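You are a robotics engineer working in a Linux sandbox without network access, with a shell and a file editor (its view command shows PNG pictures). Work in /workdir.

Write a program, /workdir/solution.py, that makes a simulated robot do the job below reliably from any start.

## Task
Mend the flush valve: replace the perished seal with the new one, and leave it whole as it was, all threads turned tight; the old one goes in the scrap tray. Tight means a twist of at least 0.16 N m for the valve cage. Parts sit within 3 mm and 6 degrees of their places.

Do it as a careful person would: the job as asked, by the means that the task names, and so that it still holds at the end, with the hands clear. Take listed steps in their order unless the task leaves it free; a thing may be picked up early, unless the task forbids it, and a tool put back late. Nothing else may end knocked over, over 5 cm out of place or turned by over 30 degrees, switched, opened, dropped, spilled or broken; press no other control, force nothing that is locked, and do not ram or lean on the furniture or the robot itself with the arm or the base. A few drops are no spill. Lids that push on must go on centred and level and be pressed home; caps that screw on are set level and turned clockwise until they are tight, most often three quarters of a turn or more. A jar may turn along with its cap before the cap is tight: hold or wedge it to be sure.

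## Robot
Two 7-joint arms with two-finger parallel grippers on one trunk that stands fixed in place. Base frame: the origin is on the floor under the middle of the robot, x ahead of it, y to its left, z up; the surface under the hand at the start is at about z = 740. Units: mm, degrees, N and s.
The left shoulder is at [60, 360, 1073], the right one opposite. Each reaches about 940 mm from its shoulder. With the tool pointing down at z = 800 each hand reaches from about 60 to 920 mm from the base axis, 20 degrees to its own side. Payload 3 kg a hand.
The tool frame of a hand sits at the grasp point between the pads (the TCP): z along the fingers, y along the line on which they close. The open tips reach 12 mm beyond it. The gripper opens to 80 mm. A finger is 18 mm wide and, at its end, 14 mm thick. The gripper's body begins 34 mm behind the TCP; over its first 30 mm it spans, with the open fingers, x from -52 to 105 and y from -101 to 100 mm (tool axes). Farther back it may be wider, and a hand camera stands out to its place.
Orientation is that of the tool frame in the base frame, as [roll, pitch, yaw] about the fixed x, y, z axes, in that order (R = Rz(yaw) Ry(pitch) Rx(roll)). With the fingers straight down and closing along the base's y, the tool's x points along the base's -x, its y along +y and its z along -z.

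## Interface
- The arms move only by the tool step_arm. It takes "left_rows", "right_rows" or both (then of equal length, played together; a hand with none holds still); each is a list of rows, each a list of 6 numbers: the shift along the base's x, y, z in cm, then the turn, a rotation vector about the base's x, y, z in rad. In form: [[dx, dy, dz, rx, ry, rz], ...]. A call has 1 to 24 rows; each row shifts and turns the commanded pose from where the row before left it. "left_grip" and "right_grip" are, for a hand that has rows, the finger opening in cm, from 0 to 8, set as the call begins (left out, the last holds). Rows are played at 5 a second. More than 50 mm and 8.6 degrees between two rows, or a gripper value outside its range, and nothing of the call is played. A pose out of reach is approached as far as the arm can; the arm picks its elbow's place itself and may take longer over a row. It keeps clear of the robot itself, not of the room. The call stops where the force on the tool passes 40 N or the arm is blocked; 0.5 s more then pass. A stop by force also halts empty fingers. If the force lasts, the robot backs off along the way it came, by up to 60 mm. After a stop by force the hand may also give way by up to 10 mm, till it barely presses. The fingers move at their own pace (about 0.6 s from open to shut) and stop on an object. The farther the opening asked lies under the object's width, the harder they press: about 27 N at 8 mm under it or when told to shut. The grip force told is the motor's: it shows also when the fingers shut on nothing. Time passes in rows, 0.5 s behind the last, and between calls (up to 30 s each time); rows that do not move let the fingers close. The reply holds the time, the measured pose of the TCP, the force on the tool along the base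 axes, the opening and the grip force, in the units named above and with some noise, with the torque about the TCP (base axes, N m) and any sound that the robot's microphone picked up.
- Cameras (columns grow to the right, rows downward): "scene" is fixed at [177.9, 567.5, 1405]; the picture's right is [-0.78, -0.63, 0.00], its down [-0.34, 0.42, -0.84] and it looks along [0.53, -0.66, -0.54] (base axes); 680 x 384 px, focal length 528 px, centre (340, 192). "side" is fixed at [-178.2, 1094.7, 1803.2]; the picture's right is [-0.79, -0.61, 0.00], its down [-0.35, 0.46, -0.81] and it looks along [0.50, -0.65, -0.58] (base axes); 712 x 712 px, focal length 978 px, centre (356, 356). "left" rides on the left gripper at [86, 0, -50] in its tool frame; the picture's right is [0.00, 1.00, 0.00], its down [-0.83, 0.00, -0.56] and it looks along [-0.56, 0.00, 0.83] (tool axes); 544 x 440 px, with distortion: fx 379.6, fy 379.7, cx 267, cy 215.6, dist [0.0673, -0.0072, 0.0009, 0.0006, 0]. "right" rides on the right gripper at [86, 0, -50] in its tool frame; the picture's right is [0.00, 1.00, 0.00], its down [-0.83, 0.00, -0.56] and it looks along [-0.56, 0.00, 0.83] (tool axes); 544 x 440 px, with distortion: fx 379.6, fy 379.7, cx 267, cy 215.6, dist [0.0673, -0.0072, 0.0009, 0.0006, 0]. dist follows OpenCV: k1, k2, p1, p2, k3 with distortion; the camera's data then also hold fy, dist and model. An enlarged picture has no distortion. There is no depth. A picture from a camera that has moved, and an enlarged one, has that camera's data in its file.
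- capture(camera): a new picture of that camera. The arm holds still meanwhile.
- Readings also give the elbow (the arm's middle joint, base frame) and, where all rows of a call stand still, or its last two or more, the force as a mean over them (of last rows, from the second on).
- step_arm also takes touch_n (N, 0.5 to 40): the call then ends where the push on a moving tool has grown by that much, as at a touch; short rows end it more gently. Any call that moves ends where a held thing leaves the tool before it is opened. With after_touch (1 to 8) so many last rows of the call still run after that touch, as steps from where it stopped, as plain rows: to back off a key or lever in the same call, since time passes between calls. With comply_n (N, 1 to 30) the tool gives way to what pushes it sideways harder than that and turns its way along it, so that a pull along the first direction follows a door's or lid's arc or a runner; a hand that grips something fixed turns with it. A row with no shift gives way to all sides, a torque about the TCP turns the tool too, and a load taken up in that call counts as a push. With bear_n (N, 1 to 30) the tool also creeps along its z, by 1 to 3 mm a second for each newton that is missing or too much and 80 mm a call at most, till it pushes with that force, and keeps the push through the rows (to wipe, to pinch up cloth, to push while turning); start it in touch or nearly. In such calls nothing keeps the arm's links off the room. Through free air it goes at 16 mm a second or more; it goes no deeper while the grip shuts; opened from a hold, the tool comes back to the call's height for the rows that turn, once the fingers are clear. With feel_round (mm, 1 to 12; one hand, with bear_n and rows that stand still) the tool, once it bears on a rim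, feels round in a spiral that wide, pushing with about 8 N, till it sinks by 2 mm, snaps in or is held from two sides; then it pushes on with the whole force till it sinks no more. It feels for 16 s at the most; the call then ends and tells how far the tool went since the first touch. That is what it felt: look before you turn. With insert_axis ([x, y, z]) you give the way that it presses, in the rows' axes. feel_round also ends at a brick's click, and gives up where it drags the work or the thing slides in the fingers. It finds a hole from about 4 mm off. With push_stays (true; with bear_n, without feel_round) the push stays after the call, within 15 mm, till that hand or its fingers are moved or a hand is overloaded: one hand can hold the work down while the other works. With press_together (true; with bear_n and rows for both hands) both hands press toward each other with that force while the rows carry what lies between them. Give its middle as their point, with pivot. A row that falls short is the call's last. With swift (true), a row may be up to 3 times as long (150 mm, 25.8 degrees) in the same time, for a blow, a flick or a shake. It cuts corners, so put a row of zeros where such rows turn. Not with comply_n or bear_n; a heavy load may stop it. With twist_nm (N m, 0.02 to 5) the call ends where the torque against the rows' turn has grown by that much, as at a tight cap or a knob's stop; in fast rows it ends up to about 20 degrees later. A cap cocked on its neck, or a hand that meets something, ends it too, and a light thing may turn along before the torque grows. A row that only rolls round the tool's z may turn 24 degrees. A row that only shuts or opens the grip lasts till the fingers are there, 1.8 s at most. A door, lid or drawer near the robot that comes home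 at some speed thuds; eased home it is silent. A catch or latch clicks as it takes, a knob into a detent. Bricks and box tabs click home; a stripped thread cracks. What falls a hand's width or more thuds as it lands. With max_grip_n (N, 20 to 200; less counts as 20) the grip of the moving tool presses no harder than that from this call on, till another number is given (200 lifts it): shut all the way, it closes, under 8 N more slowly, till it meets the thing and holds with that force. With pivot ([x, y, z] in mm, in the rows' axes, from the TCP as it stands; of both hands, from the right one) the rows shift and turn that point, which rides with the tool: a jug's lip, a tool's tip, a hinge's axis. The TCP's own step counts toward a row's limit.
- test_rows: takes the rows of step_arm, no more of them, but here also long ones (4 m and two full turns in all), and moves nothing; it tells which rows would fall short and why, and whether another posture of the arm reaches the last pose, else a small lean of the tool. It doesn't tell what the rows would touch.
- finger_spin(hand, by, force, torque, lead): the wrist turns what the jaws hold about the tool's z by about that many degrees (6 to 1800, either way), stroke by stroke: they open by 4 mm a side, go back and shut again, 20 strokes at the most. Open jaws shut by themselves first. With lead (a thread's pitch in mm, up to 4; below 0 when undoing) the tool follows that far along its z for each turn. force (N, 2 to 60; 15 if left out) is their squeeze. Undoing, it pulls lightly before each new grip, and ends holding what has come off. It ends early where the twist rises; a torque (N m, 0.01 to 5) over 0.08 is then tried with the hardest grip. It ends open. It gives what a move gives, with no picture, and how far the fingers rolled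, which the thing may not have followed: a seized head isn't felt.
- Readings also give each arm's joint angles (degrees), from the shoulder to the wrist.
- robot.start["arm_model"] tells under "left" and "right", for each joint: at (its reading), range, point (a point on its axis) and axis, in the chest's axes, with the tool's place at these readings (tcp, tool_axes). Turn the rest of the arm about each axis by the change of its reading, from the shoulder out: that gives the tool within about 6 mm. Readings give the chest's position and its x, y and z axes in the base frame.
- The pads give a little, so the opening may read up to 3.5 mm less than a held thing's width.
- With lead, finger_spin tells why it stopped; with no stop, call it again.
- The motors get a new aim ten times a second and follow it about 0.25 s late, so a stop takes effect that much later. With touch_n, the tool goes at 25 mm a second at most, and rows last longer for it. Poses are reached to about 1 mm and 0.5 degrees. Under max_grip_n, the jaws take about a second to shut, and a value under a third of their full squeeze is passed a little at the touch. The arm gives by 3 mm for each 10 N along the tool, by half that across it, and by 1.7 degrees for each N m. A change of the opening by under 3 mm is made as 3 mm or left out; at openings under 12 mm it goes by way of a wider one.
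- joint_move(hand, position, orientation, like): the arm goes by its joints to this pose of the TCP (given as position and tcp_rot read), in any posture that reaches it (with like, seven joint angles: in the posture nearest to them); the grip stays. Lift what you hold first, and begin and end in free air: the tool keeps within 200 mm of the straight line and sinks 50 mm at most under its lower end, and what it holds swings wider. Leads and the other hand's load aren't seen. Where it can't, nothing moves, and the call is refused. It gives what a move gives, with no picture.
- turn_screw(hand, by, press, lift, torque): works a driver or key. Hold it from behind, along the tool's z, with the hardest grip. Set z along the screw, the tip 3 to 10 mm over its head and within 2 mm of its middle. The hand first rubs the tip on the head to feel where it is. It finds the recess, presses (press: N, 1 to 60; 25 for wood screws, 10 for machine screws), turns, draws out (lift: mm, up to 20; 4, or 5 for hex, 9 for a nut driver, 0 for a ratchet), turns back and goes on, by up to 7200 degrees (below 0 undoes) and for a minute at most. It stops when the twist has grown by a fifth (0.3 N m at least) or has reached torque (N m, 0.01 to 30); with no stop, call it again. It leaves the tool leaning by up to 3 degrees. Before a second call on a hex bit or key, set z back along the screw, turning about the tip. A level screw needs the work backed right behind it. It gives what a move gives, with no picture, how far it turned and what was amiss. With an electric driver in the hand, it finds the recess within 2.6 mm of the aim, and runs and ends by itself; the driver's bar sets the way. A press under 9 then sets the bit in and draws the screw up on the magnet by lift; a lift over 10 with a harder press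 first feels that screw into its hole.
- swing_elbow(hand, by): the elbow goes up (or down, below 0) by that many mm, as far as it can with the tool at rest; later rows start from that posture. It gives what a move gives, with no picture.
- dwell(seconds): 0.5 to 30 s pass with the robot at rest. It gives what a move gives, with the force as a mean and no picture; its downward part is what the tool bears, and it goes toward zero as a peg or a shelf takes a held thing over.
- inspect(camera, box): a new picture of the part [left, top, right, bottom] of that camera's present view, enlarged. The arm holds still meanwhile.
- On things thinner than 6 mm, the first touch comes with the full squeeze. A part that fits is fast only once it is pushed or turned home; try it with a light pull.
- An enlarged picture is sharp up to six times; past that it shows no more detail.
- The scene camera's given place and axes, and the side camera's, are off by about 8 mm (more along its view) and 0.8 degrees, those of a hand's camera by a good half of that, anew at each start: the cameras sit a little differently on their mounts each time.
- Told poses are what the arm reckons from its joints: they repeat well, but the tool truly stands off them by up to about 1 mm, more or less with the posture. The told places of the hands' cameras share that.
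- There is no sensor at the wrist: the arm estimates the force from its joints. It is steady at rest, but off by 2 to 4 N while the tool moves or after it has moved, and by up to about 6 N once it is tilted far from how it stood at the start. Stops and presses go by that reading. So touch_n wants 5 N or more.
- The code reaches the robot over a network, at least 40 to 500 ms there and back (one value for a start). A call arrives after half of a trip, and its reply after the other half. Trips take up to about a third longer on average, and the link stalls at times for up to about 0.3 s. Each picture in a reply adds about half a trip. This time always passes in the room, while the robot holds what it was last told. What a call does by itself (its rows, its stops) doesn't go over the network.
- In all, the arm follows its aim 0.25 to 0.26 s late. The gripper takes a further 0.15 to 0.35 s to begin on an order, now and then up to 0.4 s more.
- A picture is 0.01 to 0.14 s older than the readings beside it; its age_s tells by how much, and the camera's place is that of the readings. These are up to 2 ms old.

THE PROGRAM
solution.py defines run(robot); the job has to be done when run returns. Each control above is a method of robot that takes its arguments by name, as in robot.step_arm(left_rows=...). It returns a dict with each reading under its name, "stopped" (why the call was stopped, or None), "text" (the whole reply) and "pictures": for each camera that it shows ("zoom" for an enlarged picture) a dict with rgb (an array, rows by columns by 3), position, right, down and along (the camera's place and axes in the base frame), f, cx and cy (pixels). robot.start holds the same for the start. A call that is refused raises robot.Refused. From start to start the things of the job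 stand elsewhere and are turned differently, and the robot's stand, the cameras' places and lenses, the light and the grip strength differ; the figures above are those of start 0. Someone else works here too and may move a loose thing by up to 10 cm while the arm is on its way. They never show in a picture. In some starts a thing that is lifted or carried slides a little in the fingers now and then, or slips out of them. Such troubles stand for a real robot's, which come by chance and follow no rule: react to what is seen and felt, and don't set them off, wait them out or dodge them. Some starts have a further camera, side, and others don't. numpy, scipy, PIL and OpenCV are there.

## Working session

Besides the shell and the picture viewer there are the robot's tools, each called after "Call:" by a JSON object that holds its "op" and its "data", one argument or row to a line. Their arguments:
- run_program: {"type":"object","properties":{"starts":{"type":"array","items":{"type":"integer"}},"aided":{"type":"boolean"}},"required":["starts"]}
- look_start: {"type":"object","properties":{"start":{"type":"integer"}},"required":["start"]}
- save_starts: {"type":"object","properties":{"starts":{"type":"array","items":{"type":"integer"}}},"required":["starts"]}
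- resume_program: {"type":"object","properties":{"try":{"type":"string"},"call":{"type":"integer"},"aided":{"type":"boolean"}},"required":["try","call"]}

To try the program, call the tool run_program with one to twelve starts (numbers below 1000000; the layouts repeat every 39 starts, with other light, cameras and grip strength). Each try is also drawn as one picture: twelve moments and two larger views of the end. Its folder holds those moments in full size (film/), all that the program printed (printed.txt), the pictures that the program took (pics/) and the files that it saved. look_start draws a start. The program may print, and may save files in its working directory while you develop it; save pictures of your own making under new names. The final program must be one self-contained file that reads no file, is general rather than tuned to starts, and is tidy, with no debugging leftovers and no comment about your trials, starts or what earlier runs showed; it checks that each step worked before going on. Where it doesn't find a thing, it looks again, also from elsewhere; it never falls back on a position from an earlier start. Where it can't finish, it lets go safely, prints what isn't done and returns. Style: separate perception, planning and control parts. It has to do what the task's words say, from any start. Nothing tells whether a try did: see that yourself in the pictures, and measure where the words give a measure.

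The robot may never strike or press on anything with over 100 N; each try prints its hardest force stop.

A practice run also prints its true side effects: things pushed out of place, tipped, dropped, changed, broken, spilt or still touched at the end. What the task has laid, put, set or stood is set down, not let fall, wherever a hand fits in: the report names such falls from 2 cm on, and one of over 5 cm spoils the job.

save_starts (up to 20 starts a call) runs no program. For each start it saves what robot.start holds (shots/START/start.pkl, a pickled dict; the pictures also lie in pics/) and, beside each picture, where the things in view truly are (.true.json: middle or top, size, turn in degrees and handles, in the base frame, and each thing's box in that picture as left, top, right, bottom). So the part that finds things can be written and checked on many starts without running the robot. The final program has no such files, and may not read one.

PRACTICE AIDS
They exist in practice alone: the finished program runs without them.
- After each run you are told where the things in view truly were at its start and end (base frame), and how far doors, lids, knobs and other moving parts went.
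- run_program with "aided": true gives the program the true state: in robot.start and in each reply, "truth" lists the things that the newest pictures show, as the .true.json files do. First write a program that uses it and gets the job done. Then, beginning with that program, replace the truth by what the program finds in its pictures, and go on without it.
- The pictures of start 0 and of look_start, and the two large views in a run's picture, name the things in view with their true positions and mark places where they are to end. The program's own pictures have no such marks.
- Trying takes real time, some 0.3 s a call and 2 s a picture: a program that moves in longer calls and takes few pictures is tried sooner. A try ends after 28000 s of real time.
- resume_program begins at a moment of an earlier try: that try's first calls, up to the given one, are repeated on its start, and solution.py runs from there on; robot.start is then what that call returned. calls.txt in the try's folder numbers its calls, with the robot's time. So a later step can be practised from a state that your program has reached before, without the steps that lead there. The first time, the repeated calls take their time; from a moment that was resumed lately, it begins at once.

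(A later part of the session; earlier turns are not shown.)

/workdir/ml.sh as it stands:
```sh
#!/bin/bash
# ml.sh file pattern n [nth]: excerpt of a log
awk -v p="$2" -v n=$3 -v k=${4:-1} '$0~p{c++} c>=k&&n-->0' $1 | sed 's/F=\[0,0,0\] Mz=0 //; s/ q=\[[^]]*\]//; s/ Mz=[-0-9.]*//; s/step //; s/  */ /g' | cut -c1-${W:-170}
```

```bash
cd /workdir && W=170 ./ml.sh runs/039_start315/log.txt "== scrap_old_seal" 52 | grep -v capt | sed 's/ \(liftube\|flubutt\|storing\|valcage\|flofloa\|leaflea\|scrtray\)\[[^ ]*//g'; echo; W=250 ./ml.sh runs/039_start321/log.txt "== lay_aside" 50 | grep -v capt | sed 's/ \(liftube\|flubutt\|storing\|valcage\|flofloa\|leaflea\|scrtray\)\[[^ ]*//g; s/stopped in row.*as was asked[^[]* \([a-z]*seal\[\|$\)/TOUCH \1/' | cut -c1-170
```

```text
== scrap_old_seal (call 186, t=374.7)
== find_tray (call 186, t=374.7)
[187] 376.8 r n7 p=[483.4,-254.2,1070.1] h=13.9 tl=9.7 F=[1.4,-1.9,-0.2] w=79.9/0.0 
 -> spot_tray: ([ 586.73 -240.7 740. ],90.00)
 -> spot_seal: None
 -> find_tray: ([ 586.73 -240.7 740. ],90.00,False)
== pick_seal (call 189, t=378.0)
== stand_astride (call 189, t=378.0)
 -> plan_grip: G[529.45 180.72 752.7 ]h59t0
[190] 381.8 r n12 g69.0 p=[529.0,181.7,915.2] h=59.1 tl=0.2 F=[0.0,-1.8,2.1] w=68.9/0.1 
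[191] 383.1 r n3 g69.0 p=[528.9,179.7,832.5] h=59.0 tl=0.1 F=[-0.8,-1.4,1.3] w=68.9/0.0 
 -> spot_seal: [530.12 180.89 744.5 ]
[194] 386.1 r n4 p=[530.2,181.4,783.4] h=59.0 tl=0.1 F=[0.7,0.3,0.8] w=68.9/0.1 
[195] 388.6 r n8 p=[530.4,180.6,753.1] h=59.0 tl=0.2 F=[1.2,0.2,2.3] w=69.1/0.2 
 -> stand_astride: (G[529.45 180.72 752.7 ]h59t0,[530.12 180.89 744.5 ])
[196] 390.5 r n1 g37.0 p=[530.4,180.4,753.2] h=59.0 tl=0.1 F=[0.7,-0.7,0.9] w=38.9/6.6 perseal[530,179,745]y-102t0
[197] 392.1 r n4 p=[530.3,180.7,770.6] h=59.0 tl=0.1 F=[1.3,-2.5,-0.6] w=38.9/7.3 perseal[530,179,762]y-102t0
 -> pick_seal: 0
[199] 394.8 r n8 p=[530.4,179.9,851.6] h=59.0 tl=0.2 F=[0.2,-1.6,-0.6] w=36.3/0.1 stopped in row 4 (right hand): the held thing left the tool; the commanded pose is now t
[200] 396.5 r n5 p=[530.1,180.7,965.6] h=59.0 tl=0.2 F=[0.4,-1.1,0.3] w=36.3/0.1 
[201] 400.8 r n18 p=[585.6,-240.4,965.1] h=-0.2 tl=0.2 F=[0.9,0.7,-1.7] w=36.3/0.1 toolid[954,-420,907]yNonetNone toobox[955,-420,801]y-90t0
[202] 403.1 r n8 p=[587.0,-239.9,787.3] h=-0.1 tl=0.1 F=[-0.5,-0.2,1.6] w=36.3/0.1 
[203] 405.4 r n8 p=[586.6,-241.4,757.4] h=0.3 tl=0.4 F=[-1.3,-1.8,0.5] w=36.3/0.1 
[204] 406.5 r n1 g64.0 p=[586.6,-241.4,757.3] h=0.3 tl=0.4 F=[-1.1,-1.7,0.2] w=64.2/0.0 
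[205] 408.0 r n4 p=[586.5,-240.9,836.8] h=0.0 tl=0.1 F=[0.6,-1.4,0.9] w=64.2/0.1 
 -> put_down: True
 -> spot_seal: None
== find_tray (call 207, t=409.2)
[208] 411.4 r n6 p=[586.8,-240.9,1040.4] h=0.0 tl=0.2 F=[-0.1,-0.5,1.0] w=64.2/0.0 
[209] 412.7 r n3 p=[483.0,-253.8,1069.3] h=14.0 tl=9.7 F=[1.0,-1.3,-0.8] w=64.2/0.0 
 -> spot_tray: ([ 586.73 -240.7 740. ],90.00)
 -> spot_seal: None
 -> find_tray: ([ 586.73 -240.7 740. ],90.00,False)
== pick_seal (call 211, t=413.9)
== stand_astride (call 211, t=413.9)
== search (call 211, t=413.9)
[212] 416.1 r n5 p=[404.3,-89.5,1060.6] h=38.1 tl=10.5 F=[1.5,-1.9,1.3] w=64.2/0.0 
 -> spot_seal: [524.73 171.87 744.5 ]
 -> search: True
 -> plan_grip: G[524.73 171.87 752.7 ]h64t0
[215] 420.8 r n9 g69.0 p=[525.3,172.1,913.7] h=64.0 tl=0.1 F=[-0.1,-2.4,-1.0] w=69.3/0.0 
[216] 422.1 r n3 g69.0 p=[525.4,172.1,833.6] h=63.9 tl=0.1 F=[-0.3,-1.3,0.5] w=69.3/0.1 
 -> spot_seal: [525.59 175.87 744.5 ]
[219] 425.1 r n4 p=[525.0,176.2,782.7] h=63.9 tl=0.4 F=[1.3,-1.5,1.0] w=69.3/0.1 
[220] 427.4 r n8 p=[525.7,175.4,753.1] h=63.9 tl=0.1 F=[0.0,-1.2,1.4] w=69.3/0.1 
 -> stand_astride: (G[524.73 171.87 752.7 ]h64t0,[525.59 175.87 744.5 ])

== lay_aside (call 90, t=174.0)
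 -> plan_grip: G[430.61 50.36 752.7 ]h-65t0
 -> plan_rest: ([430.61 50.36 744.5 ],G[430.61 50.36 752.7 ]h-65t0)
[91] 175.2 l n2 p=[609.8,79.3,869.3] h=-56.6 tl=0.1 F=[-0.5,0.3,1.0] w=35.0/0.0 stopped in row 2 (left hand): the held thing left the tool; the commanded pose is now the 
[92] 177.4 l n8 p=[430.2,51.3,870.0] h=-64.8 tl=0.1 F=[0.5,-1.0,-0.5] w=38.1/0.0 perseal[480,72,744]y-126t0
[93] 178.8 l n4 p=[431.3,49.7,782.6] h=-64.8 tl=0.2 F=[0.1,-1.2,2.7] w=38.1/0.1 
[94] 181.1 l n8 p=[430.7,50.6,761.2] h=-64.8 tl=0.3 F=[-0.3,-0.2,2.3] w=38.1/0.1 TOUCH 
[95] 182.2 l n2 p=[430.7,50.6,761.2] h=-64.9 tl=0.4 F=[-0.1,-1.1,1.6] w=38.1/0.6 TOUCH perseal[480,72,745]y-126t0
[96] 183.2 l n1 g64.0 p=[430.7,50.6,761.3] h=-64.9 tl=0.4 F=[-0.3,-1.6,-0.1] w=64.1/0.1 perseal[481,72,744]y-126t0
[97] 184.4 l n3 p=[430.3,50.2,832.5] h=-64.9 tl=0.1 F=[0.2,-2.6,-0.5] w=64.1/0.1 
 -> put_down: True
 -> spot_seal: [479.33 74.17 744.5 ]
 -> lay_aside: True
 -> lift_off_valve: True
== fetch_new_seal (call 99, t=185.5)
== stand_astride (call 99, t=185.5)
 -> plan_grip: G[505.84 144.58 752.7 ]h-66t0
[100] 187.2 l n4 g69.0 p=[505.8,144.6,832.5] h=-66.2 tl=0.4 F=[-1.8,-1.2,0.1] w=68.9/0.0 
 -> spot_seal: [506.84 145.58 744.5 ]
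 -> fit_ring: F[507.91 143.46 744.18]lean0.0e0.11
 -> calibrate: [ 1.85 1.83 -0.13][-0.43 0.16 0.34] [610.61 80.36 874.24]x5 [507.88 143.54 744.39]x1
[103] 190.2 l n4 p=[507.9,143.3,783.1] h=-65.7 tl=0.2 F=[-0.2,-0.8,0.9] w=68.9/0.0 
[104] 191.2 l n8 p=[508.2,143.5,782.4] h=-65.7 tl=0.3 F=[-0.3,-0.5,1.5] w=68.9/0.0 TOUCH 
[105] 192.2 l n2 p=[507.7,143.3,832.8] h=-65.7 tl=0.3 F=[-2.1,-1.1,-1.3] w=68.9/0.0 
== search (call 105, t=192.2)
[106] 194.0 l n6 p=[507.2,143.7,1039.8] h=-65.6 tl=0.3 F=[-0.1,-0.8,-2.3] w=68.9/0.1 
[107] 195.8 l n6 p=[420.8,186.0,1060.2] h=-25.7 tl=10.0 F=[0.7,-1.1,-1.6] w=68.9/0.0 
 -> spot_seal: [505.84 144.58 744.5 ]
 -> fit_ring: F[508.36 143.46 743.84]lean0.0e0.53
 -> search: True
 -> plan_grip: G[505.84 144.58 754.08]h24t10
[110] 199.7 l n7 g69.0 p=[504.8,144.8,833.5] h=24.3 tl=9.8 F=[-1.1,-0.5,0.6] w=68.9/0.0
 -> spot_seal: [505.48 142.94 744.5 ]
 -> fit_ring: F[507.94 144.07 744.29]lean0.0e0.13
 -> calibrate: [ 1.85 1.84 -0.13][-0.43 0.16 0.34] [610.61 80.36 874.25]x5 [507.88 144.05 744.38]x1
[113] 202.7 l n4 p=[507.9,143.4,784.8] h=24.2 tl=9.9 F=[0.7,-0.7,-0.1] w=68.9/0.0 
[114] 204.9 l n8 p=[508.3,144.3,753.9] h=24.2 tl=10.4 F=[0.0,-1.6,-0.4] w=68.9/0.0 
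 -> fit_ring: F[508. 143.8 744.31]lean0.0e0.17
 -> calibrate: [ 1.9 1.77 -0.05][-0.44 0.13 0.21] [610.61 80.36 874.17]x5 [508.08 143.93 744.16]x2
 -> stand_astride: (G[505.84 144.58 754.08]h24t10,[508.08 143.93 744.16])
[117] 208.0 l n1 g37.0 p=[508.3,144.0,754.2] h=24.1 tl=10.4 F=[-0.2,-1.9,1.7] w=36.7/12.6 stopped in row 1 (left hand): the held thing left the tool; the commanded pose i
 -> fit_ring: F[507.25 143.71 744.65]lean0.5e0.14
[120] 210.9 l n5 p=[508.0,144.1,789.4] h=24.1 tl=10.4 F=[0.1,-1.8,-2.6] w=36.7/12.6 newseal[507,144,779]y169t0
```

```bash
cd /workdir && ls && wc -l src/*.py && cat build.sh && cat src/a_head.py
```

```text
__pycache__
aided_body.py
atcall.py
build.sh
creep.py
creep2.py
ed.py
exp
heldfit.py
kin.py
lib0.py
lifts.py
list.py
mk.sh
ml.sh
mock.py
mont.py
moves.py
near.py
per.py
pics
pr.sh
pulls.py
runs
seatpics.py
shots
show.py
solution.py
src
src_034
start0
steps.sh
sweep.py
sweep2.py
t1.py
t2.py
t3.py
tc.py
tc2.py
tc3.py
tk.py
tl.sh
tp.py
tq.py
tr.py
truth.py
turnsum.py
   87 src/a_head.py
  355 src/b_perception.py
  250 src/c_planning.py
  273 src/d_control.py
  572 src/e_job.py
   55 src/z_debug.py
 1592 total
#!/bin/bash
# build.sh [dev [extra.py]]
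cd /workdir; cat src/a_head.py src/b_perception.py src/c_planning.py src/d_control.py src/e_job.py > /tmp/m.py
cp /tmp/m.py solution.py
if [ "$1" = dev ]; then cat src/z_debug.py $2 >> solution.py; fi
python3 -m py_compile solution.py && wc -l solution.py
"""Replace the seal of a flush valve.

The left hand unscrews the cage from the side. The right hand lifts cage, float,
tube, stop ring and button off as one stack and holds it aside, while the left
hand swaps the seals. The stack goes back and is screwed tight, and the right
hand lays the old seal in the scrap tray.

Lengths are in mm and in the base frame unless said otherwise, angles in degrees.
"""
import warnings
from collections import namedtuple
from contextlib import suppress
from itertools import product

import cv2
import numpy as np
from scipy import ndimage
from scipy.optimize import least_squares
from scipy.spatial.transform import Rotation

# ------------------------------------------------------------------ the parts

# A ring's sizes, and the colour channel that stands above both others by at least that log ratio.
Ring = namedtuple("Ring", "outer inner height chamfer channel purity")

TABLE = 740.0
STOP_RING = Ring(outer=20.7, inner=None, height=16.0, chamfer=0.0, channel=1, purity=0.25)
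SEAL = Ring(outer=27.9, inner=19.0, height=9.0, chamfer=0.75, channel=0, purity=0.55)
TRAY_SIZE = (130.0, 100.0)
TABLE_TINT = np.array([-0.07, 0.0, -0.11])  # log ratios of red, green and blue to green

# The two seals, with how much warmer in colour than its surroundings each is at least.
Kind = namedtuple("Kind", "name warmth")
NEW, OLD = Kind("new seal", 0.6), Kind("old seal", 0.08)

# Heights of the middle of a part, or of the place where it is gripped.
SEAL_ON_TABLE = TABLE + 4.5
SEAL_IN_TRAY = TABLE + 8.5
CAGE_FOOT = TABLE + 38.0  # unscrewed
SEAL_ON_SEAT = TABLE + 60.5
SEAL_ON_SPIGOT = TABLE + 67.0  # squeezed, it rests on top
CAGE_GRIP = TABLE + 108.0
STOP_RING_HEIGHT = TABLE + 134.0
TUBE_GRIP = TABLE + 164.0
TUBE_LIFTED = TABLE + 226.5  # the hanging cage clears the seat
OVERHEAD = TABLE + 300.0

CAGE_WIDTH = 55.0
TUBE_WIDTH = 25.0
SEAL_SQUEEZE = 37.0  # holds a seal firmly enough to be felt
THREAD_PITCH, THREAD_ANGLE = 4.0, 540.0
STACK_HANG = 146.0  # from the grip on the tube down to the foot of the hanging cage

# The valve's body as (x range, y range, top) and (x, y, radius, top), from its axis.
PLATE = ((-58, 58), (-116, 62), TABLE + 31)
POSTS = ((0, 0, 34, TABLE + 47), (0, 0, 28, TABLE + 65), (0, -80, 12, TABLE + 147))

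# The hand's camera in the tool frame.
CAMERA_AT = np.array([86.0, 0.0, -50.0])
CAMERA_LOOKS = np.array([-0.56, 0.0, 0.83])

UP = np.array([0.0, 0.0, 1.0])


class Trouble(Exception):
    """A step could not be done."""


def at(place, z):
    """The point at height z over a place."""
    return np.array([place[0], place[1], z], float)


def apart(a, b):
    """Distance between two places, heights aside."""
    return float(np.hypot(a[0] - b[0], a[1] - b[1]))


def heading_vector(heading):
    return np.array([np.cos(np.radians(heading)), np.sin(np.radians(heading)), 0.0])


def nearest_parallel(heading, to):
    """The heading or its opposite, whichever is nearer to another one."""
    return (heading - to + 90) % 180 - 90 + to
```

```bash
cd /workdir && cat src/c_planning.py
```

```text
# ------------------------------------------------------------------- planning

Pose = namedtuple("Pose", "position rotation")
Grip = namedtuple("Grip", "pose tilt")

OPEN_FOR_SEAL = 69.0
TILTS = [0, 10, -10, 18, -18, -28, -38]


def attitude(heading, tilt=0.0, spin=0.0):
    """The tool pointing down, tilted toward a heading and then spun about its own axis."""
    return Rotation.from_euler("ZYZ", [heading, 180 - tilt, spin], degrees=True)


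def side_pose(axis, heading, z, back=0.0):
    """The tool level, camera on top, pointing at an upright axis from some way back."""
    return Pose(at(axis, z) - back * heading_vector(heading), attitude(heading, 90, 180))


def grip_pose(centre, heading, tilt):
    """The fingers astride a flat seal, their tips just above what it lies on."""
    rise = 12 * np.cos(np.radians(tilt)) + 9 * abs(np.sin(np.radians(tilt))) - 3.8
    return Pose(centre + rise * UP, attitude(heading, tilt))


def raised(pose, by):
    return Pose(pose.position + by * UP, pose.rotation)


def between(a, b, share):
    turn = (b.rotation * a.rotation.inv()).as_rotvec()
    return Pose(a.position + share * (b.position - a.position), Rotation.from_rotvec(share * turn) * a.rotation)


def hand_underside():
    """Points on the underside of the open hand with its camera, in the tool frame."""
    gap = OPEN_FOR_SEAL / 2
    faces = [((-20, 20), (-101, 101), -34), ((-32, 32), (-101, 101), -62), ((-53, -20), (-21, 21), -54),
             ((90, 106), (-23, 23), -35), ((64, 116), (-23, 23), -55), ((20, 70), (-12, 12), -72),
             ((-55, 55), (-55, 55), -105)]
    for side in (1, -1):
        for thickness, z in ((14, 12), (20, -12), (27, -30)):
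            faces.append(((-9, 9), (side * gap, side * (gap + thickness)), z))
    return np.array([(x, y, z) for xs, ys, z in faces
                     for x in np.linspace(*xs, int(abs(xs[1] - xs[0])) // 8 + 2)
                     for y in np.linspace(*ys, int(abs(ys[1] - ys[0])) // 8 + 2)])


HAND_UNDERSIDE = hand_underside()


class Reach:
    """What one arm can reach, judged by the distance from its shoulder to its wrist."""

    FLANGE, WRIST_OFFSET, WRIST_RADIUS, LONGEST = 207.0, 88.0, 62.0, 702.0
    CROSSING = 220.0  # how far a hand may go over to the other's side

    def __init__(self, shoulder):
        self.shoulder, self.side = shoulder, np.sign(shoulder[1])
        self.turns = np.arange(-180, 101, 5) * self.side  # of the wrist, from the bearing

    def bearing(self, place):
        return float(np.degrees(np.arctan2(place[1] - self.shoulder[1], place[0] - self.shoulder[0])))

    def wrist(self, pose):
        """The middle of the wrist, and the direction from the tool's axis out to it."""
        axis = pose.rotation.apply(UP)
        flange = pose.position - self.FLANGE * axis
        inward = np.cross(axis, np.cross(self.shoulder - flange, axis))
        inward /= np.linalg.norm(inward)
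        return flange + self.WRIST_OFFSET * inward, inward

    def wrist_underside(self, pose):
        """Points under the wrist and the end of the forearm, which bulges toward the other arm."""
        middle, inward = self.wrist(pose)
        rightward = np.cross(inward, pose.rotation.apply(UP))
        back = np.cross(rightward, UP)
        return np.array([middle + a * back + b * self.side * rightward - self.WRIST_RADIUS * UP
                         for a in range(-40, 121, 20) for b in range(-50, 126, 25)])

    def stretch(self, pose):
        return np.linalg.norm(self.wrist(pose)[0] - self.shoulder)

    def allows(self, pose):
        return self.stretch(pose) < self.LONGEST and self.side * pose.position[1] > -self.CROSSING

    def gaze(self, target, heading, height, tilt=0):
        """A pose at this height whose camera looks at the target, tilted more where reach needs it."""
        for more in range(tilt, 36, 5):
            rotation = attitude(heading, more)
            eye, looks = rotation.apply(CAMERA_AT), rotation.apply(CAMERA_LOOKS)
            pose = Pose(target - eye - looks * (target[2] - eye[2] - height) / looks[2], rotation)
            if self.allows(pose):
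                break
        return pose


class Terrain:
    """Heights of what stands on the table round the valve.

    The valve is known by its shape. Whatever else hides the table is taken to rise
    steeply from its outline.
    """

    CELL, HALF, STEEPNESS, TALLEST = 2.0, 520.0, 1.8, 270.0
    MARGINS = (16, 12, 8, 5, 3)

    def __init__(self, valve):
        self.valve = valve
        self.points = grid(valve, self.HALF, self.CELL, TABLE)
        self.bare = np.zeros(self.points.shape[:2], bool)
        self.levels, self.wrist_level = {}, None

    def circle(self, centre, radius):
        return np.linalg.norm(self.points[..., :2] - centre[:2], axis=-1) <= radius

    def box(self, origin, xs, ys, heading=0.0, border=0.0):
        offset = self.points - origin
        x, y = offset @ heading_vector(heading), offset @ heading_vector(heading + 90)
        return (x > xs[0] - border) & (x < xs[1] + border) & (y > ys[0] - border) & (y < ys[1] + border)

    def add(self, view):
        """Note where a hand's camera sees bare table, past its own fingers and past the stack."""
        mask = view.bare_table()
        mask[int(0.7 * len(mask)):] = False
        eye = view.pose()[0]
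        sight = (eye - self.points)[..., :2] * 195 / (eye[2] - TABLE)
        offset = (self.valve - self.points)[..., :2]
        share = np.clip((offset * sight).sum(axis=-1) / ((sight * sight).sum(axis=-1) + 1e-9), 0, 1)
        past_stack = np.linalg.norm(offset - sight * share[..., None], axis=-1) > 36
        self.bare |= (view.sample(mask, self.points) > 0.5) & past_stack

    def forget(self, spot, radius):
        """Take a part of the table as unknown, after something has moved there."""
        self.bare &= ~self.circle(spot, radius)

    def is_bare(self, spot, radius):
        return self.bare[self.circle(spot, radius)].mean() > 0.98

    def update(self, seals=(), target=None, stack=None):
        """Work the heights out anew.

        seals lie in the way; target is a seal to be picked up; stack is None while the
        stack stands on the valve, else the place and heading at which the right hand holds it.
        """
        hidden = ~self.bare & ~self.box(self.valve, *PLATE[:2], border=8)
        if target is not None:
            hidden &= ~self.circle(target, 38)
        hidden = cv2.morphologyEx(hidden.astype(np.uint8), cv2.MORPH_OPEN, disc(2))
        rise = np.minimum(cv2.distanceTransform(hidden, cv2.DIST_L2, 5) * self.CELL * self.STEEPNESS, self.TALLEST)
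        solids = [(self.box(self.valve, *PLATE[:2]), PLATE[2])]
        solids += [(self.circle(self.valve + [x, y, 0], radius), top) for x, y, radius, top in POSTS]
        solids += [(self.circle(seal, 30), TABLE + SEAL.height) for seal in seals]
        if stack is None:
            solids += [(self.circle(self.valve, 39), TABLE + 90), (self.circle(self.valve, 29), TABLE + 195)]
        else:
            place, heading = stack
            solids += [(self.circle(place, 45), TABLE + 178),
                       (self.box(place, (-110, -30), (-103, 103), heading), TABLE + 178),
                       (self.box(place, (-330, -30), (-60, 60), heading), TABLE + 260)]
        heights = np.zeros(hidden.shape, np.float32)
        for region, top in solids:
            heights[region] = np.maximum(heights[region], top)
        self.wrist_level = cv2.dilate(heights, disc(4)) + 5
        heights = np.maximum(heights, (TABLE + rise) * hidden)
        self.levels = {m: cv2.dilate(heights, disc(round(m / self.CELL))) + m for m in self.MARGINS}

    def is_above(self, points, level):
        cells = np.round((points[:, :2] - self.points[0, 0, :2]) / self.CELL).astype(int)
        return np.all(points[:, 2] > level[tuple(np.clip(cells, 0, len(level) - 1).T)])

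    def clearance(self, reach, poses):
        """How wide a margin the hand keeps in all these poses; none where its wrist would touch."""
        if not self.is_above(np.vstack([reach.wrist_underside(p) for p in poses]), self.wrist_level):
            return 0
        points = np.vstack([p.position + p.rotation.apply(HAND_UNDERSIDE) for p in poses])
        over_table = points[np.tile(HAND_UNDERSIDE[:, 2] < 0, len(poses)), 2].min() - TABLE  # finger tips aside
        return next((m for m in self.MARGINS if over_table > m / 2 and self.is_above(points, self.levels[m])), 0)

    def route(self, reach, start, goal):
        """The lowest way up, across and down that keeps well clear."""
        for z in TABLE + np.array([0, 55, 95, 130, 175, 225, 300]):
            a, b = (raised(p, max(z - p.position[2], 0)) for p in (start, goal))
            if self.clearance(reach, [between(a, b, s) for s in np.linspace(0, 1, 30)]) >= 12:
                break
        return [pose for pose, end in ((a, start), (b, goal)) if z > end.position[2] + 1] + [goal]


def rest_pose(reach):
    """Where a hand waits, high up on its own side."""
    return Pose(np.array([470, 520 * reach.side, OVERHEAD + 50]), attitude(-20 * reach.side))


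def plan_grip(terrain, reach, centre, tilts, heading=None):
    """The best way to stand astride a seal, or None; the first of the tilts is preferred."""
    bearing = reach.bearing(centre)
    liked = bearing if heading is None else heading
    choices = sorted((0.03 * abs(bearing + turn - liked) + (tilt != tilts[0]) * (3 + 0.25 * abs(tilt)), turn, tilt)
                     for tilt in tilts for turn in reach.turns)
    best, least = None, np.inf
    for cost, turn, tilt in choices:
        if cost >= least:
            break
        poses = [raised(grip_pose(centre, bearing + turn, tilt), by) for by in (0, 40, 80)]
        margin = all(map(reach.allows, poses)) and terrain.clearance(reach, poses)
        if margin and cost + 45 / margin - 2.8 < least:
            best, least = Grip(poses[0], tilt), cost + 45 / margin - 2.8
    return best


def plan_slide(terrain, reach, centre):
    """The poses between which a hemmed-in seal, pinched off its middle, slides into the open; or None."""
    bearing = reach.bearing(centre)
    for offset, tilt, turn, sign in product((5, 10, 15), TILTS, sorted(reach.turns, key=abs), (-1, 1)):
        outward = sign * heading_vector(bearing + turn)
        way = [grip_pose(centre + (offset + far) * outward, bearing + turn, tilt) for far in (0, 25, 50)]
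        poses = [raised(pose, by) for pose in way for by in (0, 40, 80)]
        if all(map(reach.allows, poses)) and terrain.clearance(reach, poses):
            return way[0], way[-1]
    return None


def plan_rest(terrain, reach, other_reach, tilt, seals):
    """A free place on the table for a seal, within reach of the other hand too if may be, and the grip there."""
    offsets = [(x, y) for x in (-180, -215, -250) for y in range(-60, 181, 30)]
    offsets += [(x, y) for x in (-80, -30) for y in (150, 200, 250)]

    def drawback(place):
        handy = other_reach.allows(grip_pose(place, other_reach.bearing(place), 10))
        return apart(place, terrain.valve) + 500 * (not handy)

    for place in sorted((at(terrain.valve + [x, y, 0], SEAL_ON_TABLE) for x, y in offsets), key=drawback):
        if terrain.is_bare(place, 50) and all(apart(place, seal) > 100 for seal in seals):
            grip = plan_grip(terrain, reach, place, [tilt], heading=-50 * reach.side)
            if grip and terrain.clearance(reach, [grip.pose]) >= 12:
                return place, grip
    raise Trouble("there is no free place to lay a seal down")


def plan_park(view, reach, valve, seals):
    """A free place and a heading for the right hand to hold the stack at, away from the seals."""
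    heading = -15.0
    places = [valve + [x, y, 0] for x, y in
              ((-150, -270), (-145, -230), (-140, -190), (-190, -250), (-190, -190), (-110, -170), (-150, -340))]
    places = [p for p in places if reach.stretch(side_pose(p, heading, TUBE_GRIP)) > 265 and is_free(view, p, 48)]
    if not places:
        raise Trouble("there is no free place to hold the stack")
    return max(places, key=lambda p: min([220] + [apart(p, seal) for seal in seals])), heading
```

```bash
cd /workdir && cat src/e_job.py
```

```text
# -------------------------------------------------------------------- the job

# A held seal: its middle in the tool frame, the hand's tilt, and how it looked when it was gripped.
Hold = namedtuple("Hold", "offset tilt seen")

NUDGES = [np.array([x, y, 0.0]) for x, y in ((0, 0), (1.5, 0), (-1.5, 0), (0, 1.5), (0, -1.5))]
VALVE_TILTS, SEAT_HEADING = [0, 6, 12, 18], -55

REMOVE, FIT = "take the old seal out", "put the new seal in"
ASSEMBLE, SCRAP = "put the valve together, tight", "lay the old seal in the scrap tray"


class Job:
    """The steps of the job, with what is known of the things on the table."""

    def __init__(self, robot):
        self.link = Link(robot)
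        self.left, self.right = Arm(self.link, "left"), Arm(self.link, "right")
        self.start_pictures = robot.start["pictures"]
        self.to_do = [REMOVE, FIT, SCRAP]
        self.stop_ring = self.terrain = self.wrench = None
        self.lying = {}  # where the seals on the table were last seen
        self.tight_ring = self.loose_ring = None  # the stop ring as seen on the tight cage and on the loose one
        self.tube_pose = None  # where the right hand took the tube
        self.parked = None  # place and heading at which it holds the stack aside
        self.seat_tilt = 0  # the tilt at which the left hand gets at the seat

    @property
    def valve(self):
        return at(self.stop_ring.centre, TABLE)

    @property
    def seat(self):
        return at(self.stop_ring.centre, SEAL_ON_SEAT)

    def do(self):
        self.survey()
        self.to_do.append(ASSEMBLE)
        self.open_valve()
        try:
            self.remove_old_seal()
            self.to_do.remove(REMOVE)
            self.fit_new_seal()
            self.to_do.remove(FIT)
        except Trouble as trouble:
            print(f"The seals could not be swapped: {trouble}.")
            self.left.let_go()
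        if self.parked:
            self.return_stack()
        self.tighten_cage()
        self.to_do.remove(ASSEMBLE)
        if REMOVE not in self.to_do:
            self.scrap_old_seal()
            self.to_do.remove(SCRAP)

    # Getting about and looking

    def refresh(self, target=None):
        """Bring the terrain up to date; target is the kind of seal that is to be picked up."""
        others = [place for kind, place in self.lying.items() if kind is not target]
        self.terrain.update(others, self.lying.get(target), self.parked)

    def travel(self, arm, goal, opening=None, step=40.0):
        for pose in self.terrain.route(arm.reach, arm.pose, goal)[:-1]:
            arm.go(pose, opening, step, within=8)
        arm.go(goal, opening, step)

    @staticmethod
    def look_at(arm, target, heading, height=OVERHEAD, tilt=0):
        """A picture from above everything; where the arm falls short, from as far as it gets."""
        arm.rise_to(OVERHEAD)
        arm.move(arm.reach.gaze(target, heading, height, tilt))
        return arm.look()

    def other(self, arm):
        return self.right if arm is self.left else self.left

    def search(self, arm, kind, last_seen, turn=0):
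        """Look for a seal on the table, first where it was and then all about; tells whether it was found."""
        sweeps = [(-130, 60, 0), (20, 230, 0), (110, 0, -45), (-130, -130, 0), (-120, 380, 0), (110, -30, 35)]
        side = arm.reach.side
        targets = [(self.valve + [x, side * y, 0], side * turn) for x, y, turn in sweeps]
        if last_seen is not None:
            targets.insert(0, (at(last_seen, TABLE), turn))
        for target, turn in targets:
            if side * target[1] < -arm.reach.CROSSING:
                continue
            view = self.look_at(arm, target, arm.reach.bearing(target) + turn, OVERHEAD + 20, -10)
            self.terrain.add(view)
            place = spot_seal(view, kind, SEAL_ON_TABLE, target)
            if place is not None and (kind is OLD or is_real_seal(view, place)):
                self.lying[kind] = place
                return True
        return False

    # Finding the things

    def valve_guesses(self):
        yield from rank_stop_rings([View(picture, self.left.gains) for picture in self.start_pictures.values()])
        for x, y in ((650, 150), (650, -50), (800, 100), (550, 400)):
            target = np.array([x, y, TABLE])
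            view = self.look_at(self.left, target, self.left.reach.bearing(target), OVERHEAD + 100)
            yield from spot_stop_rings(view)

    def sight_valve(self, guess):
        """Look at a green thing from two places on high; returns those views if it is the stop ring."""
        arm = self.left
        overview = self.look_at(arm, at(guess + [-40, 70, 0], TABLE), -10, OVERHEAD + 80, -15)
        places = [place for place in spot_stop_rings(overview) if apart(place, guess) < 80]
        if not places:
            return None
        self.stop_ring = Landmark(STOP_RING, places[0])
        closer = self.look_at(arm, places[0], arm.reach.bearing(places[0]) - 35)
        if not all(self.stop_ring.add(view, slack=22) for view in (overview, closer)):
            return None
        calibrate(arm.mount, [self.stop_ring])
        return [overview, closer]

    def poses_over_valve(self):
        """Poses from which the left hand sees the valve close by, from three sides."""
        reach = self.left.reach
        bearing = reach.bearing(self.valve)
        for tilt in range(0, 25, 4):
            above = Pose(self.stop_ring.centre - attitude(bearing, tilt).apply(50 * UP), attitude(bearing, tilt))
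            if reach.allows(raised(above, 60)):
                break
        return [Pose(above.position, attitude(bearing, tilt, spin)) for spin in (80, 20, -40)]

    def measure_valve(self):
        """Turn the left hand close over the stop ring, to learn its place and the camera's mount."""
        arm, poses = self.left, self.poses_over_valve()
        arm.go(raised(poses[0], 70), opening=80, within=6)
        seen = 0
        for pose in poses:
            arm.go(pose, step=20)
            seen += self.stop_ring.add(arm.look(), slack=12)
        arm.go(raised(arm.pose, 70), within=6)
        if seen < 2:
            raise Trouble("the stop ring does not show from close by")
        calibrate(arm.mount, [self.stop_ring])

    def survey(self):
        self.right.go(rest_pose(self.right.reach), within=30)
        views = next(filter(None, map(self.sight_valve, self.valve_guesses())), None)
        if views is None:
            raise Trouble("the valve was not found")
        self.measure_valve()
        self.terrain, self.wrench = Terrain(self.valve), Wrench(self.left, self.valve)
        views.append(View(self.start_pictures["left"], self.left.gains, self.left.mount))
        for view in views:
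            self.terrain.add(view)
        places = (spot_seal(view, NEW, SEAL_ON_TABLE, self.valve) for view in views)
        if not self.search(self.left, NEW, next((p for p in places if p is not None), None)):
            raise Trouble("the new seal was not found")

    # The cage and the stack

    def watch_valve(self):
        """A picture of the valve from the left, clear of the right hand."""
        rotation = attitude(-91, 28)
        eye = at(self.valve, TABLE + 125) - 320 * rotation.apply(CAMERA_LOOKS)
        self.refresh()
        self.travel(self.left, Pose(eye - rotation.apply(CAMERA_AT), rotation), opening=80)
        return self.left.look()

    def open_valve(self):
        for _ in range(3):
            self.unscrew_cage()
            if self.lift_stack():
                return
        raise Trouble("the stack does not lift off")

    def unscrew_cage(self):
        self.wrench.stand_by()
        if self.tight_ring is None:
            self.tight_ring = locate_stop_ring(self.left.look(), self.stop_ring.centre)
        if self.tight_ring is None:
            raise Trouble("the valve is not where it was measured")
        self.wrench.unscrew()
        self.wrench.withdraw()
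        self.wrench.leave()

    def stack_route(self):
        """Poses of the right hand from above the valve to above the place where the stack waits."""
        place, heading = self.parked
        low = TABLE + 22 + STACK_HANG
        return [side_pose(self.tube_pose.position, 0, TUBE_LIFTED),
                side_pose(self.valve - [112, 0, 0], -5, TUBE_LIFTED),
                side_pose(self.valve - [125, 20, 0], -5, low), side_pose(place, heading, low)]

    def check_tube(self):
        if abs(self.right.width - TUBE_WIDTH) > 4:
            raise Trouble("the right hand does not hold the tube")

    def carry_stack(self, route):
        for pose in route:
            self.right.go(pose, step=18)
            self.check_tube()

    def lift_tube(self):
        """Take the tube and raise the stack by it; where the thread holds the cage, let go again. Tells which."""
        arm = self.right
        arm.go(side_pose((self.valve + self.wrench.axis) / 2, 0, TUBE_GRIP), step=15, within=0.8)
        arm.grip(0)
        self.check_tube()
        self.tube_pose = arm.pose
        if arm.feel_way(side_pose(self.tube_pose.position, 0, TUBE_LIFTED), touch=12):
            return True
        arm.feel_way(self.tube_pose, touch=8)
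        self.leave_tube()
        return False

    def leave_tube(self):
        self.right.grip(60)
        self.right.go(side_pose(self.valve, 0, TUBE_GRIP, 90), step=20)

    def retire_right_hand(self):
        self.right.go(side_pose(self.valve, 0, OVERHEAD + 10, 130), opening=80)
        self.right.change_posture(rest_pose(self.right.reach), "down")

    def lift_stack(self):
        """Take the stack off the valve and hold it aside, its foot on the table; tells whether it came off."""
        arm = self.right
        self.loose_ring = locate_stop_ring(self.watch_valve(), self.stop_ring.centre + 6 * UP)
        if self.loose_ring is None:
            raise Trouble("the loose cage does not stand upright")
        view = self.look_at(arm, self.valve + [-130, -190, 0], 15, OVERHEAD + 60, -10)
        park = plan_park(view, arm.reach, self.valve, self.lying.values())
        arm.change_posture(side_pose(self.valve, 0, OVERHEAD + 10, 130), "level")
        arm.go(side_pose(self.valve, 0, TUBE_GRIP, 90), opening=60, step=30)
        mark = Landmark(STOP_RING, self.loose_ring, loose=1.0)
        if sum(mark.add(seen, slack=22) for seen in (view, arm.look())):
            calibrate(arm.mount, [mark])
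        self.terrain.add(view)
        if not self.lift_tube():
            self.retire_right_hand()
            return False
        self.parked = park
        self.carry_stack(self.stack_route()[1:])
        arm.feel_way(side_pose(*park, TABLE + STACK_HANG - 2), touch=10)
        return True

    def stack_slide(self):
        """How far the stack that hangs over the valve has slid, along the fingers and upward."""
        position = self.right.pose.position
        expected = self.loose_ring + [position[0] - self.tube_pose.position[0], 0, position[2] - STACK_HANG - CAGE_FOOT]
        ring = locate_stop_ring(self.left.look(), expected, loose=(12, 0.3, 12))
        return np.zeros(3) if ring is None else (ring - expected) * [1, 0, 1]

    def return_stack(self):
        arm = self.right
        self.watch_valve()
        route = self.stack_route()
        self.carry_stack(route[::-1])
        for nudge in NUDGES:
            down = Pose(self.tube_pose.position - self.stack_slide() + nudge - UP, route[0].rotation)
            above = Pose(at(down.position, route[0].position[2]), down.rotation)
            arm.go(above, step=10, within=0.8)
            if not arm.feel_way(down, touch=8):
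                arm.feel_way(above, touch=15)
                continue
            self.leave_tube()
            ring = locate_stop_ring(self.left.look(), self.loose_ring)
            if ring is not None and ring[2] < self.loose_ring[2] + 2.5 or not self.lift_tube():
                break
        else:
            raise Trouble("the stack does not go back on the valve")
        self.parked = None
        self.retire_right_hand()

    def tighten_cage(self):
        self.wrench.stand_by()
        for thread in (self.wrench.thread, 0, 0):
            self.wrench.tighten(thread)
            self.wrench.withdraw()
            ring = locate_stop_ring(self.left.look(), self.tight_ring)
            if ring is not None and abs(ring[2] - self.tight_ring[2]) < 1.5:
                break
        else:
            raise Trouble("the cage is not back at its height")
        self.wrench.leave()

    # The seals

    def seat_grip(self, tilts):
        self.refresh()
        return plan_grip(self.terrain, self.left.reach, self.seat, tilts, SEAT_HEADING)

    def find_on_valve(self, kind):
        """The place of a seal that lies anyhow on the open valve, or None."""
        self.refresh()
        places = []
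        for pose in self.poses_over_valve():
            self.travel(self.left, pose, opening=80)
            places.append(spot_on_valve(self.left.look(), kind, self.valve))
        places = [place for place in places if place is not None]
        return np.median(places, axis=0) if places else None

    def put_down(self, arm, pose):
        """Carry a held seal to a grip pose and leave it there, unless something is in the way; tells which."""
        self.travel(arm, raised(pose, 30), step=25)
        arm.feel_way(raised(pose, 1), touch=8)
        room = arm.pose.position[2] < pose.position[2] + 12
        if room:
            arm.grip(64)
        arm.go(raised(pose, 80), step=25)
        return room

    def lay_aside(self, arm, kind, tilt):
        """Lay a held seal on a free part of the table; tells whether it is seen there."""
        for _ in range(3):
            self.refresh()
            place, grip = plan_rest(self.terrain, arm.reach, self.other(arm).reach, tilt, self.lying.values())
            if self.put_down(arm, grip.pose):
                break
            self.terrain.forget(place, 40)
        else:
            raise Trouble("things lie where the table was free")
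        place = spot_seal(arm.look(), kind, SEAL_ON_TABLE, place, 100)
        if place is not None:
            self.lying[kind] = place
        return place is not None

    def lift_off_valve(self, kind, place):
        """Take a seal from where it lies on the valve to the table; tells whether it is seen there."""
        arm, heading = self.left, SEAT_HEADING
        if apart(place, self.seat) < 8:
            place = self.seat
        else:
            heading = nearest_parallel(np.degrees(np.arctan2(*(place - self.seat)[1::-1])), heading)
        if apart(place, self.seat) < 40:
            place = at(place, SEAL_ON_SEAT)  # any lower, the fingers would close on the thread
        self.refresh()
        grip = (plan_grip(self.terrain, arm.reach, place, VALVE_TILTS, heading)
                or plan_grip(self.terrain, arm.reach, at(place, SEAL_ON_SEAT + 14), VALVE_TILTS, heading))
        if grip is None:
            raise Trouble(f"the left hand cannot get at the {kind.name} on the valve")
        self.travel(arm, raised(grip.pose, 22), opening=78, step=25)
        depth = grip_pose(place, heading, grip.tilt).position[2] - 7.5
        arm.feel_way(Pose(at(grip.pose.position, depth), grip.pose.rotation), touch=8)
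        arm.grip(SEAL_SQUEEZE, most=20)
        if apart(arm.pose.position, grip.pose.position) > 9:  # the fingers have closed on the valve itself
            arm.grip(78)
            return False
        free = raised(arm.pose, 21)
        for _ in range(3):
            if not arm.move(free, step=3):
                break
        return arm.feels_seal() and self.lay_aside(arm, kind, grip.tilt)

    def remove_old_seal(self):
        grip = self.seat_grip(VALVE_TILTS)
        if grip is None:
            raise Trouble("the left hand cannot get at the seat")
        self.seat_tilt, place = grip.tilt, self.seat
        for _ in range(6):
            if self.lift_off_valve(OLD, place):
                return
            place = self.find_on_valve(OLD)
            if place is None:
                self.search(self.left, OLD, self.valve - [100, 0, 0])
                return
        raise Trouble("the old seal does not come off")

    def slide_out(self, arm, kind):
        """Draw a seal that is hemmed in, or partly under the valve, into the open; tells whether there is a way."""
        way = plan_slide(self.terrain, arm.reach, self.lying[kind])
        if way is None:
            return False
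        start, end = way
        self.travel(arm, raised(start, 45), opening=OPEN_FOR_SEAL)
        if arm.feel_way(start, touch=7):
            arm.grip(SEAL_SQUEEZE + 8, most=20)
            arm.feel_way(end, touch=10)
            arm.grip(OPEN_FOR_SEAL)
            self.lying[kind] = self.lying[kind] + end.position - start.position
        arm.go(raised(arm.pose, 80))
        return True

    def stand_astride(self, arm, kind, tilts, heading=None, exact=False):
        """Bring the open fingers astride a seal on the table, following it if it is moved.

        Returns the grip and the seal's middle, or None where this hand cannot find it or get at it.
        With exact, the left hand measures the new seal in the same terms as the valve.
        """
        last_seen, turns = self.lying.get(kind), [0, -50, 50]
        for _ in range(10):
            if kind not in self.lying and not self.search(arm, kind, last_seen, turns[0]):
                return None
            last_seen = self.lying[kind]
            self.refresh(target=kind)
            grip = plan_grip(self.terrain, arm.reach, last_seen, tilts, heading)
            if grip is None and len(turns) == 1:
                if not self.slide_out(arm, kind):
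                    return None
                continue
            del self.lying[kind]
            if grip is None:
                del turns[0]
                continue
            self.travel(arm, raised(grip.pose, 80), opening=OPEN_FOR_SEAL)
            above = arm.look()
            place = spot_seal(above, kind, SEAL_ON_TABLE, last_seen, 130)
            if place is None:
                continue
            if apart(place, last_seen) > 7:
                self.lying[kind] = place
                continue
            mark = Landmark(SEAL, place)
            if exact and mark.add(above, slack=6):
                calibrate(arm.mount, [self.stop_ring, mark])
            down = Pose(at(mark.centre, grip.pose.position[2]), grip.pose.rotation)
            arm.go(raised(down, 30), step=16)
            if not arm.feel_way(down, touch=7):
                self.terrain.forget(place, 90)
                tilts = [tilt for tilt in tilts if tilt != grip.tilt]
            elif not exact:
                return grip, place
            elif mark.outlines and mark.add(arm.look(), slack=3):
                calibrate(arm.mount, [self.stop_ring, mark])
                return grip, mark.centre
            arm.go(raised(down, 80))
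        return None

    def pick_seal(self, arm, kind):
        """Squeeze a seal and lift it off the table; returns the hand's tilt, or None where it cannot."""
        for _ in range(4):
            stance = self.stand_astride(arm, kind, TILTS)
            if stance is None:
                break
            grip, place = stance
            arm.grip(SEAL_SQUEEZE)
            arm.go(raised(arm.pose, 18), step=6, within=6)
            if arm.feels_seal():
                return grip.tilt
            arm.grip(OPEN_FOR_SEAL)
            self.lying[kind] = place
        return None

    def pass_seal(self, arm, kind):
        """Have one hand bring a seal within reach of the other."""
        self.travel(self.other(arm), rest_pose(self.other(arm).reach))
        tilt = self.pick_seal(arm, kind)
        if tilt is None:
            raise Trouble(f"neither hand finds a way to the {kind.name}")
        self.lay_aside(arm, kind, tilt)
        self.travel(arm, rest_pose(arm.reach))

    def see_held_seal(self, offset):
        """The fit of the new seal near an offset in the left hand, in the tool frame, or None."""
        arm = self.left
        view, pose = arm.look(), arm.pose
        centre = pose.position + pose.rotation.apply(offset)
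        fit = fit_ring(Outline(view, SEAL, centre, 12, hole=True), centre, loose=(0.5, 0.5, 2), lean=3,
                       squeeze=(arm.closing_line, arm.width + 1))
        if fit is None or fit.error > 1.2:
            return None
        return Fit(*pose.rotation.inv().apply([fit.centre - pose.position, fit.normal]), fit.error)

    def held_offset(self, hold):
        """Where the held seal's middle is now, or None if it has gone, turned or slid far."""
        now = self.see_held_seal(hold.offset)
        if now is None or now.normal @ hold.seen.normal < np.cos(np.radians(5)):
            return None
        slide = (now.centre - hold.seen.centre) * [1, 0, 1]
        return hold.offset + slide if np.linalg.norm(slide) < 4 else None

    def fetch_new_seal(self):
        """Pick the new seal up so that it can go on the seat; returns the hold, or None to try again."""
        arm = self.left
        stance = self.stand_astride(arm, NEW, [self.seat_tilt] + TILTS, heading=-45, exact=True)
        if stance is None:
            self.return_stack()
            self.pass_seal(self.right, NEW)
            self.open_valve()
            return None
        grip, centre = stance
        pose = arm.pose
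        offset = pose.rotation.inv().apply(centre - pose.position) * [1, 0, 1]
        arm.grip(SEAL_SQUEEZE)
        hold = Hold(offset, grip.tilt, self.see_held_seal(offset))
        arm.go(raised(arm.pose, 35), step=8, within=6)
        if hold.seen is None or self.held_offset(hold) is None:
            self.put_down(arm, pose)
            self.lying[NEW] = centre
            return None
        if abs(grip.tilt) > 20 or self.seat_grip([grip.tilt]) is None:
            self.lay_aside(arm, NEW, grip.tilt)
            return None
        return hold

    def lower_on_seat(self, hold):
        """Set the seal on the spigot, where it springs round and drops home; tells whether it was held right."""
        arm = self.left
        rotation = self.seat_grip([hold.tilt]).pose.rotation
        self.travel(arm, Pose(self.seat + 24 * UP - rotation.apply(hold.offset), rotation), step=25)
        offset = self.held_offset(hold)
        if offset is None:
            return False
        down = Pose(at(self.seat, SEAL_ON_SPIGOT) - rotation.apply(offset), rotation)
        arm.go(raised(down, 3), step=6, within=0.8)
        arm.move(down, step=2, touch_n=6)
        arm.grip(62)
        arm.go(raised(arm.pose, 40), step=20)
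        return True

    def is_seated(self):
        """Whether the new seal is seen to lie flat and centred on its seat."""
        self.travel(self.left, raised(self.seat_grip([self.seat_tilt]).pose, 75), opening=OPEN_FOR_SEAL)
        fit = fit_ring(Outline(self.left.look(), SEAL, self.seat, 14), self.seat)
        return fit is not None and fit.error < 0.7 and apart(fit.centre, self.seat) < 2

    def fit_new_seal(self):
        arm = self.left
        for _ in range(10):
            if NEW not in self.lying:
                if self.is_seated():
                    return
                place = self.find_on_valve(NEW)
                if place is not None:
                    self.lift_off_valve(NEW, place)
                    continue
            hold = self.fetch_new_seal()
            if hold is not None and not self.lower_on_seat(hold) and arm.feels_seal():
                self.lay_aside(arm, NEW, hold.tilt)
        raise Trouble("the new seal does not go on its seat")

    def find_tray(self):
        """The scrap tray's middle, the heading of its long sides, and whether the old seal shows in it."""
        for x, y, turn in ((-30, -260, 0), (-60, -330, -25), (-60, -160, 20), (60, -300, 30), (-150, -450, 0)):
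            target = self.valve + [x, y, 0]
            view = self.look_at(self.right, target, self.right.reach.bearing(target) + turn, OVERHEAD + 30, -10)
            tray = spot_tray(view, target)
            if tray is not None:
                self.terrain.forget(tray[0], 80)
                self.terrain.add(view)
                return *tray, spot_seal(view, OLD, SEAL_IN_TRAY, tray[0], 42) is not None
        raise Trouble("the scrap tray was not found")

    def scrap_old_seal(self):
        arm = self.right
        tray, along, _ = self.find_tray()
        for _ in range(5):
            tilt = self.pick_seal(arm, OLD)
            if tilt is None:
                self.pass_seal(self.left, OLD)
                continue
            for _ in range(3):
                self.refresh()
                heading = nearest_parallel(along + 90, arm.reach.bearing(tray))
                if self.put_down(arm, grip_pose(at(tray, SEAL_IN_TRAY), heading, tilt)):
                    break
                tray, along, _ = self.find_tray()
            else:
                raise Trouble("there is no room in the scrap tray")
            place = spot_seal(arm.look(), OLD, SEAL_IN_TRAY, tray, 100)
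            tray, along, filled = self.find_tray()
            if filled or place is not None and apart(place, tray) < 42:
                return
        raise Trouble("the old seal is not in the scrap tray")


def run(robot):
    job = Job(robot)
    try:
        job.do()
    except Trouble as trouble:
        print(f"Stopped: {trouble}.")
    for arm in (job.left, job.right):
        with suppress(Trouble):
            arm.let_go()
    print("Not done: " + "; ".join(job.to_do) + "." if job.to_do else "The valve is mended.")
```

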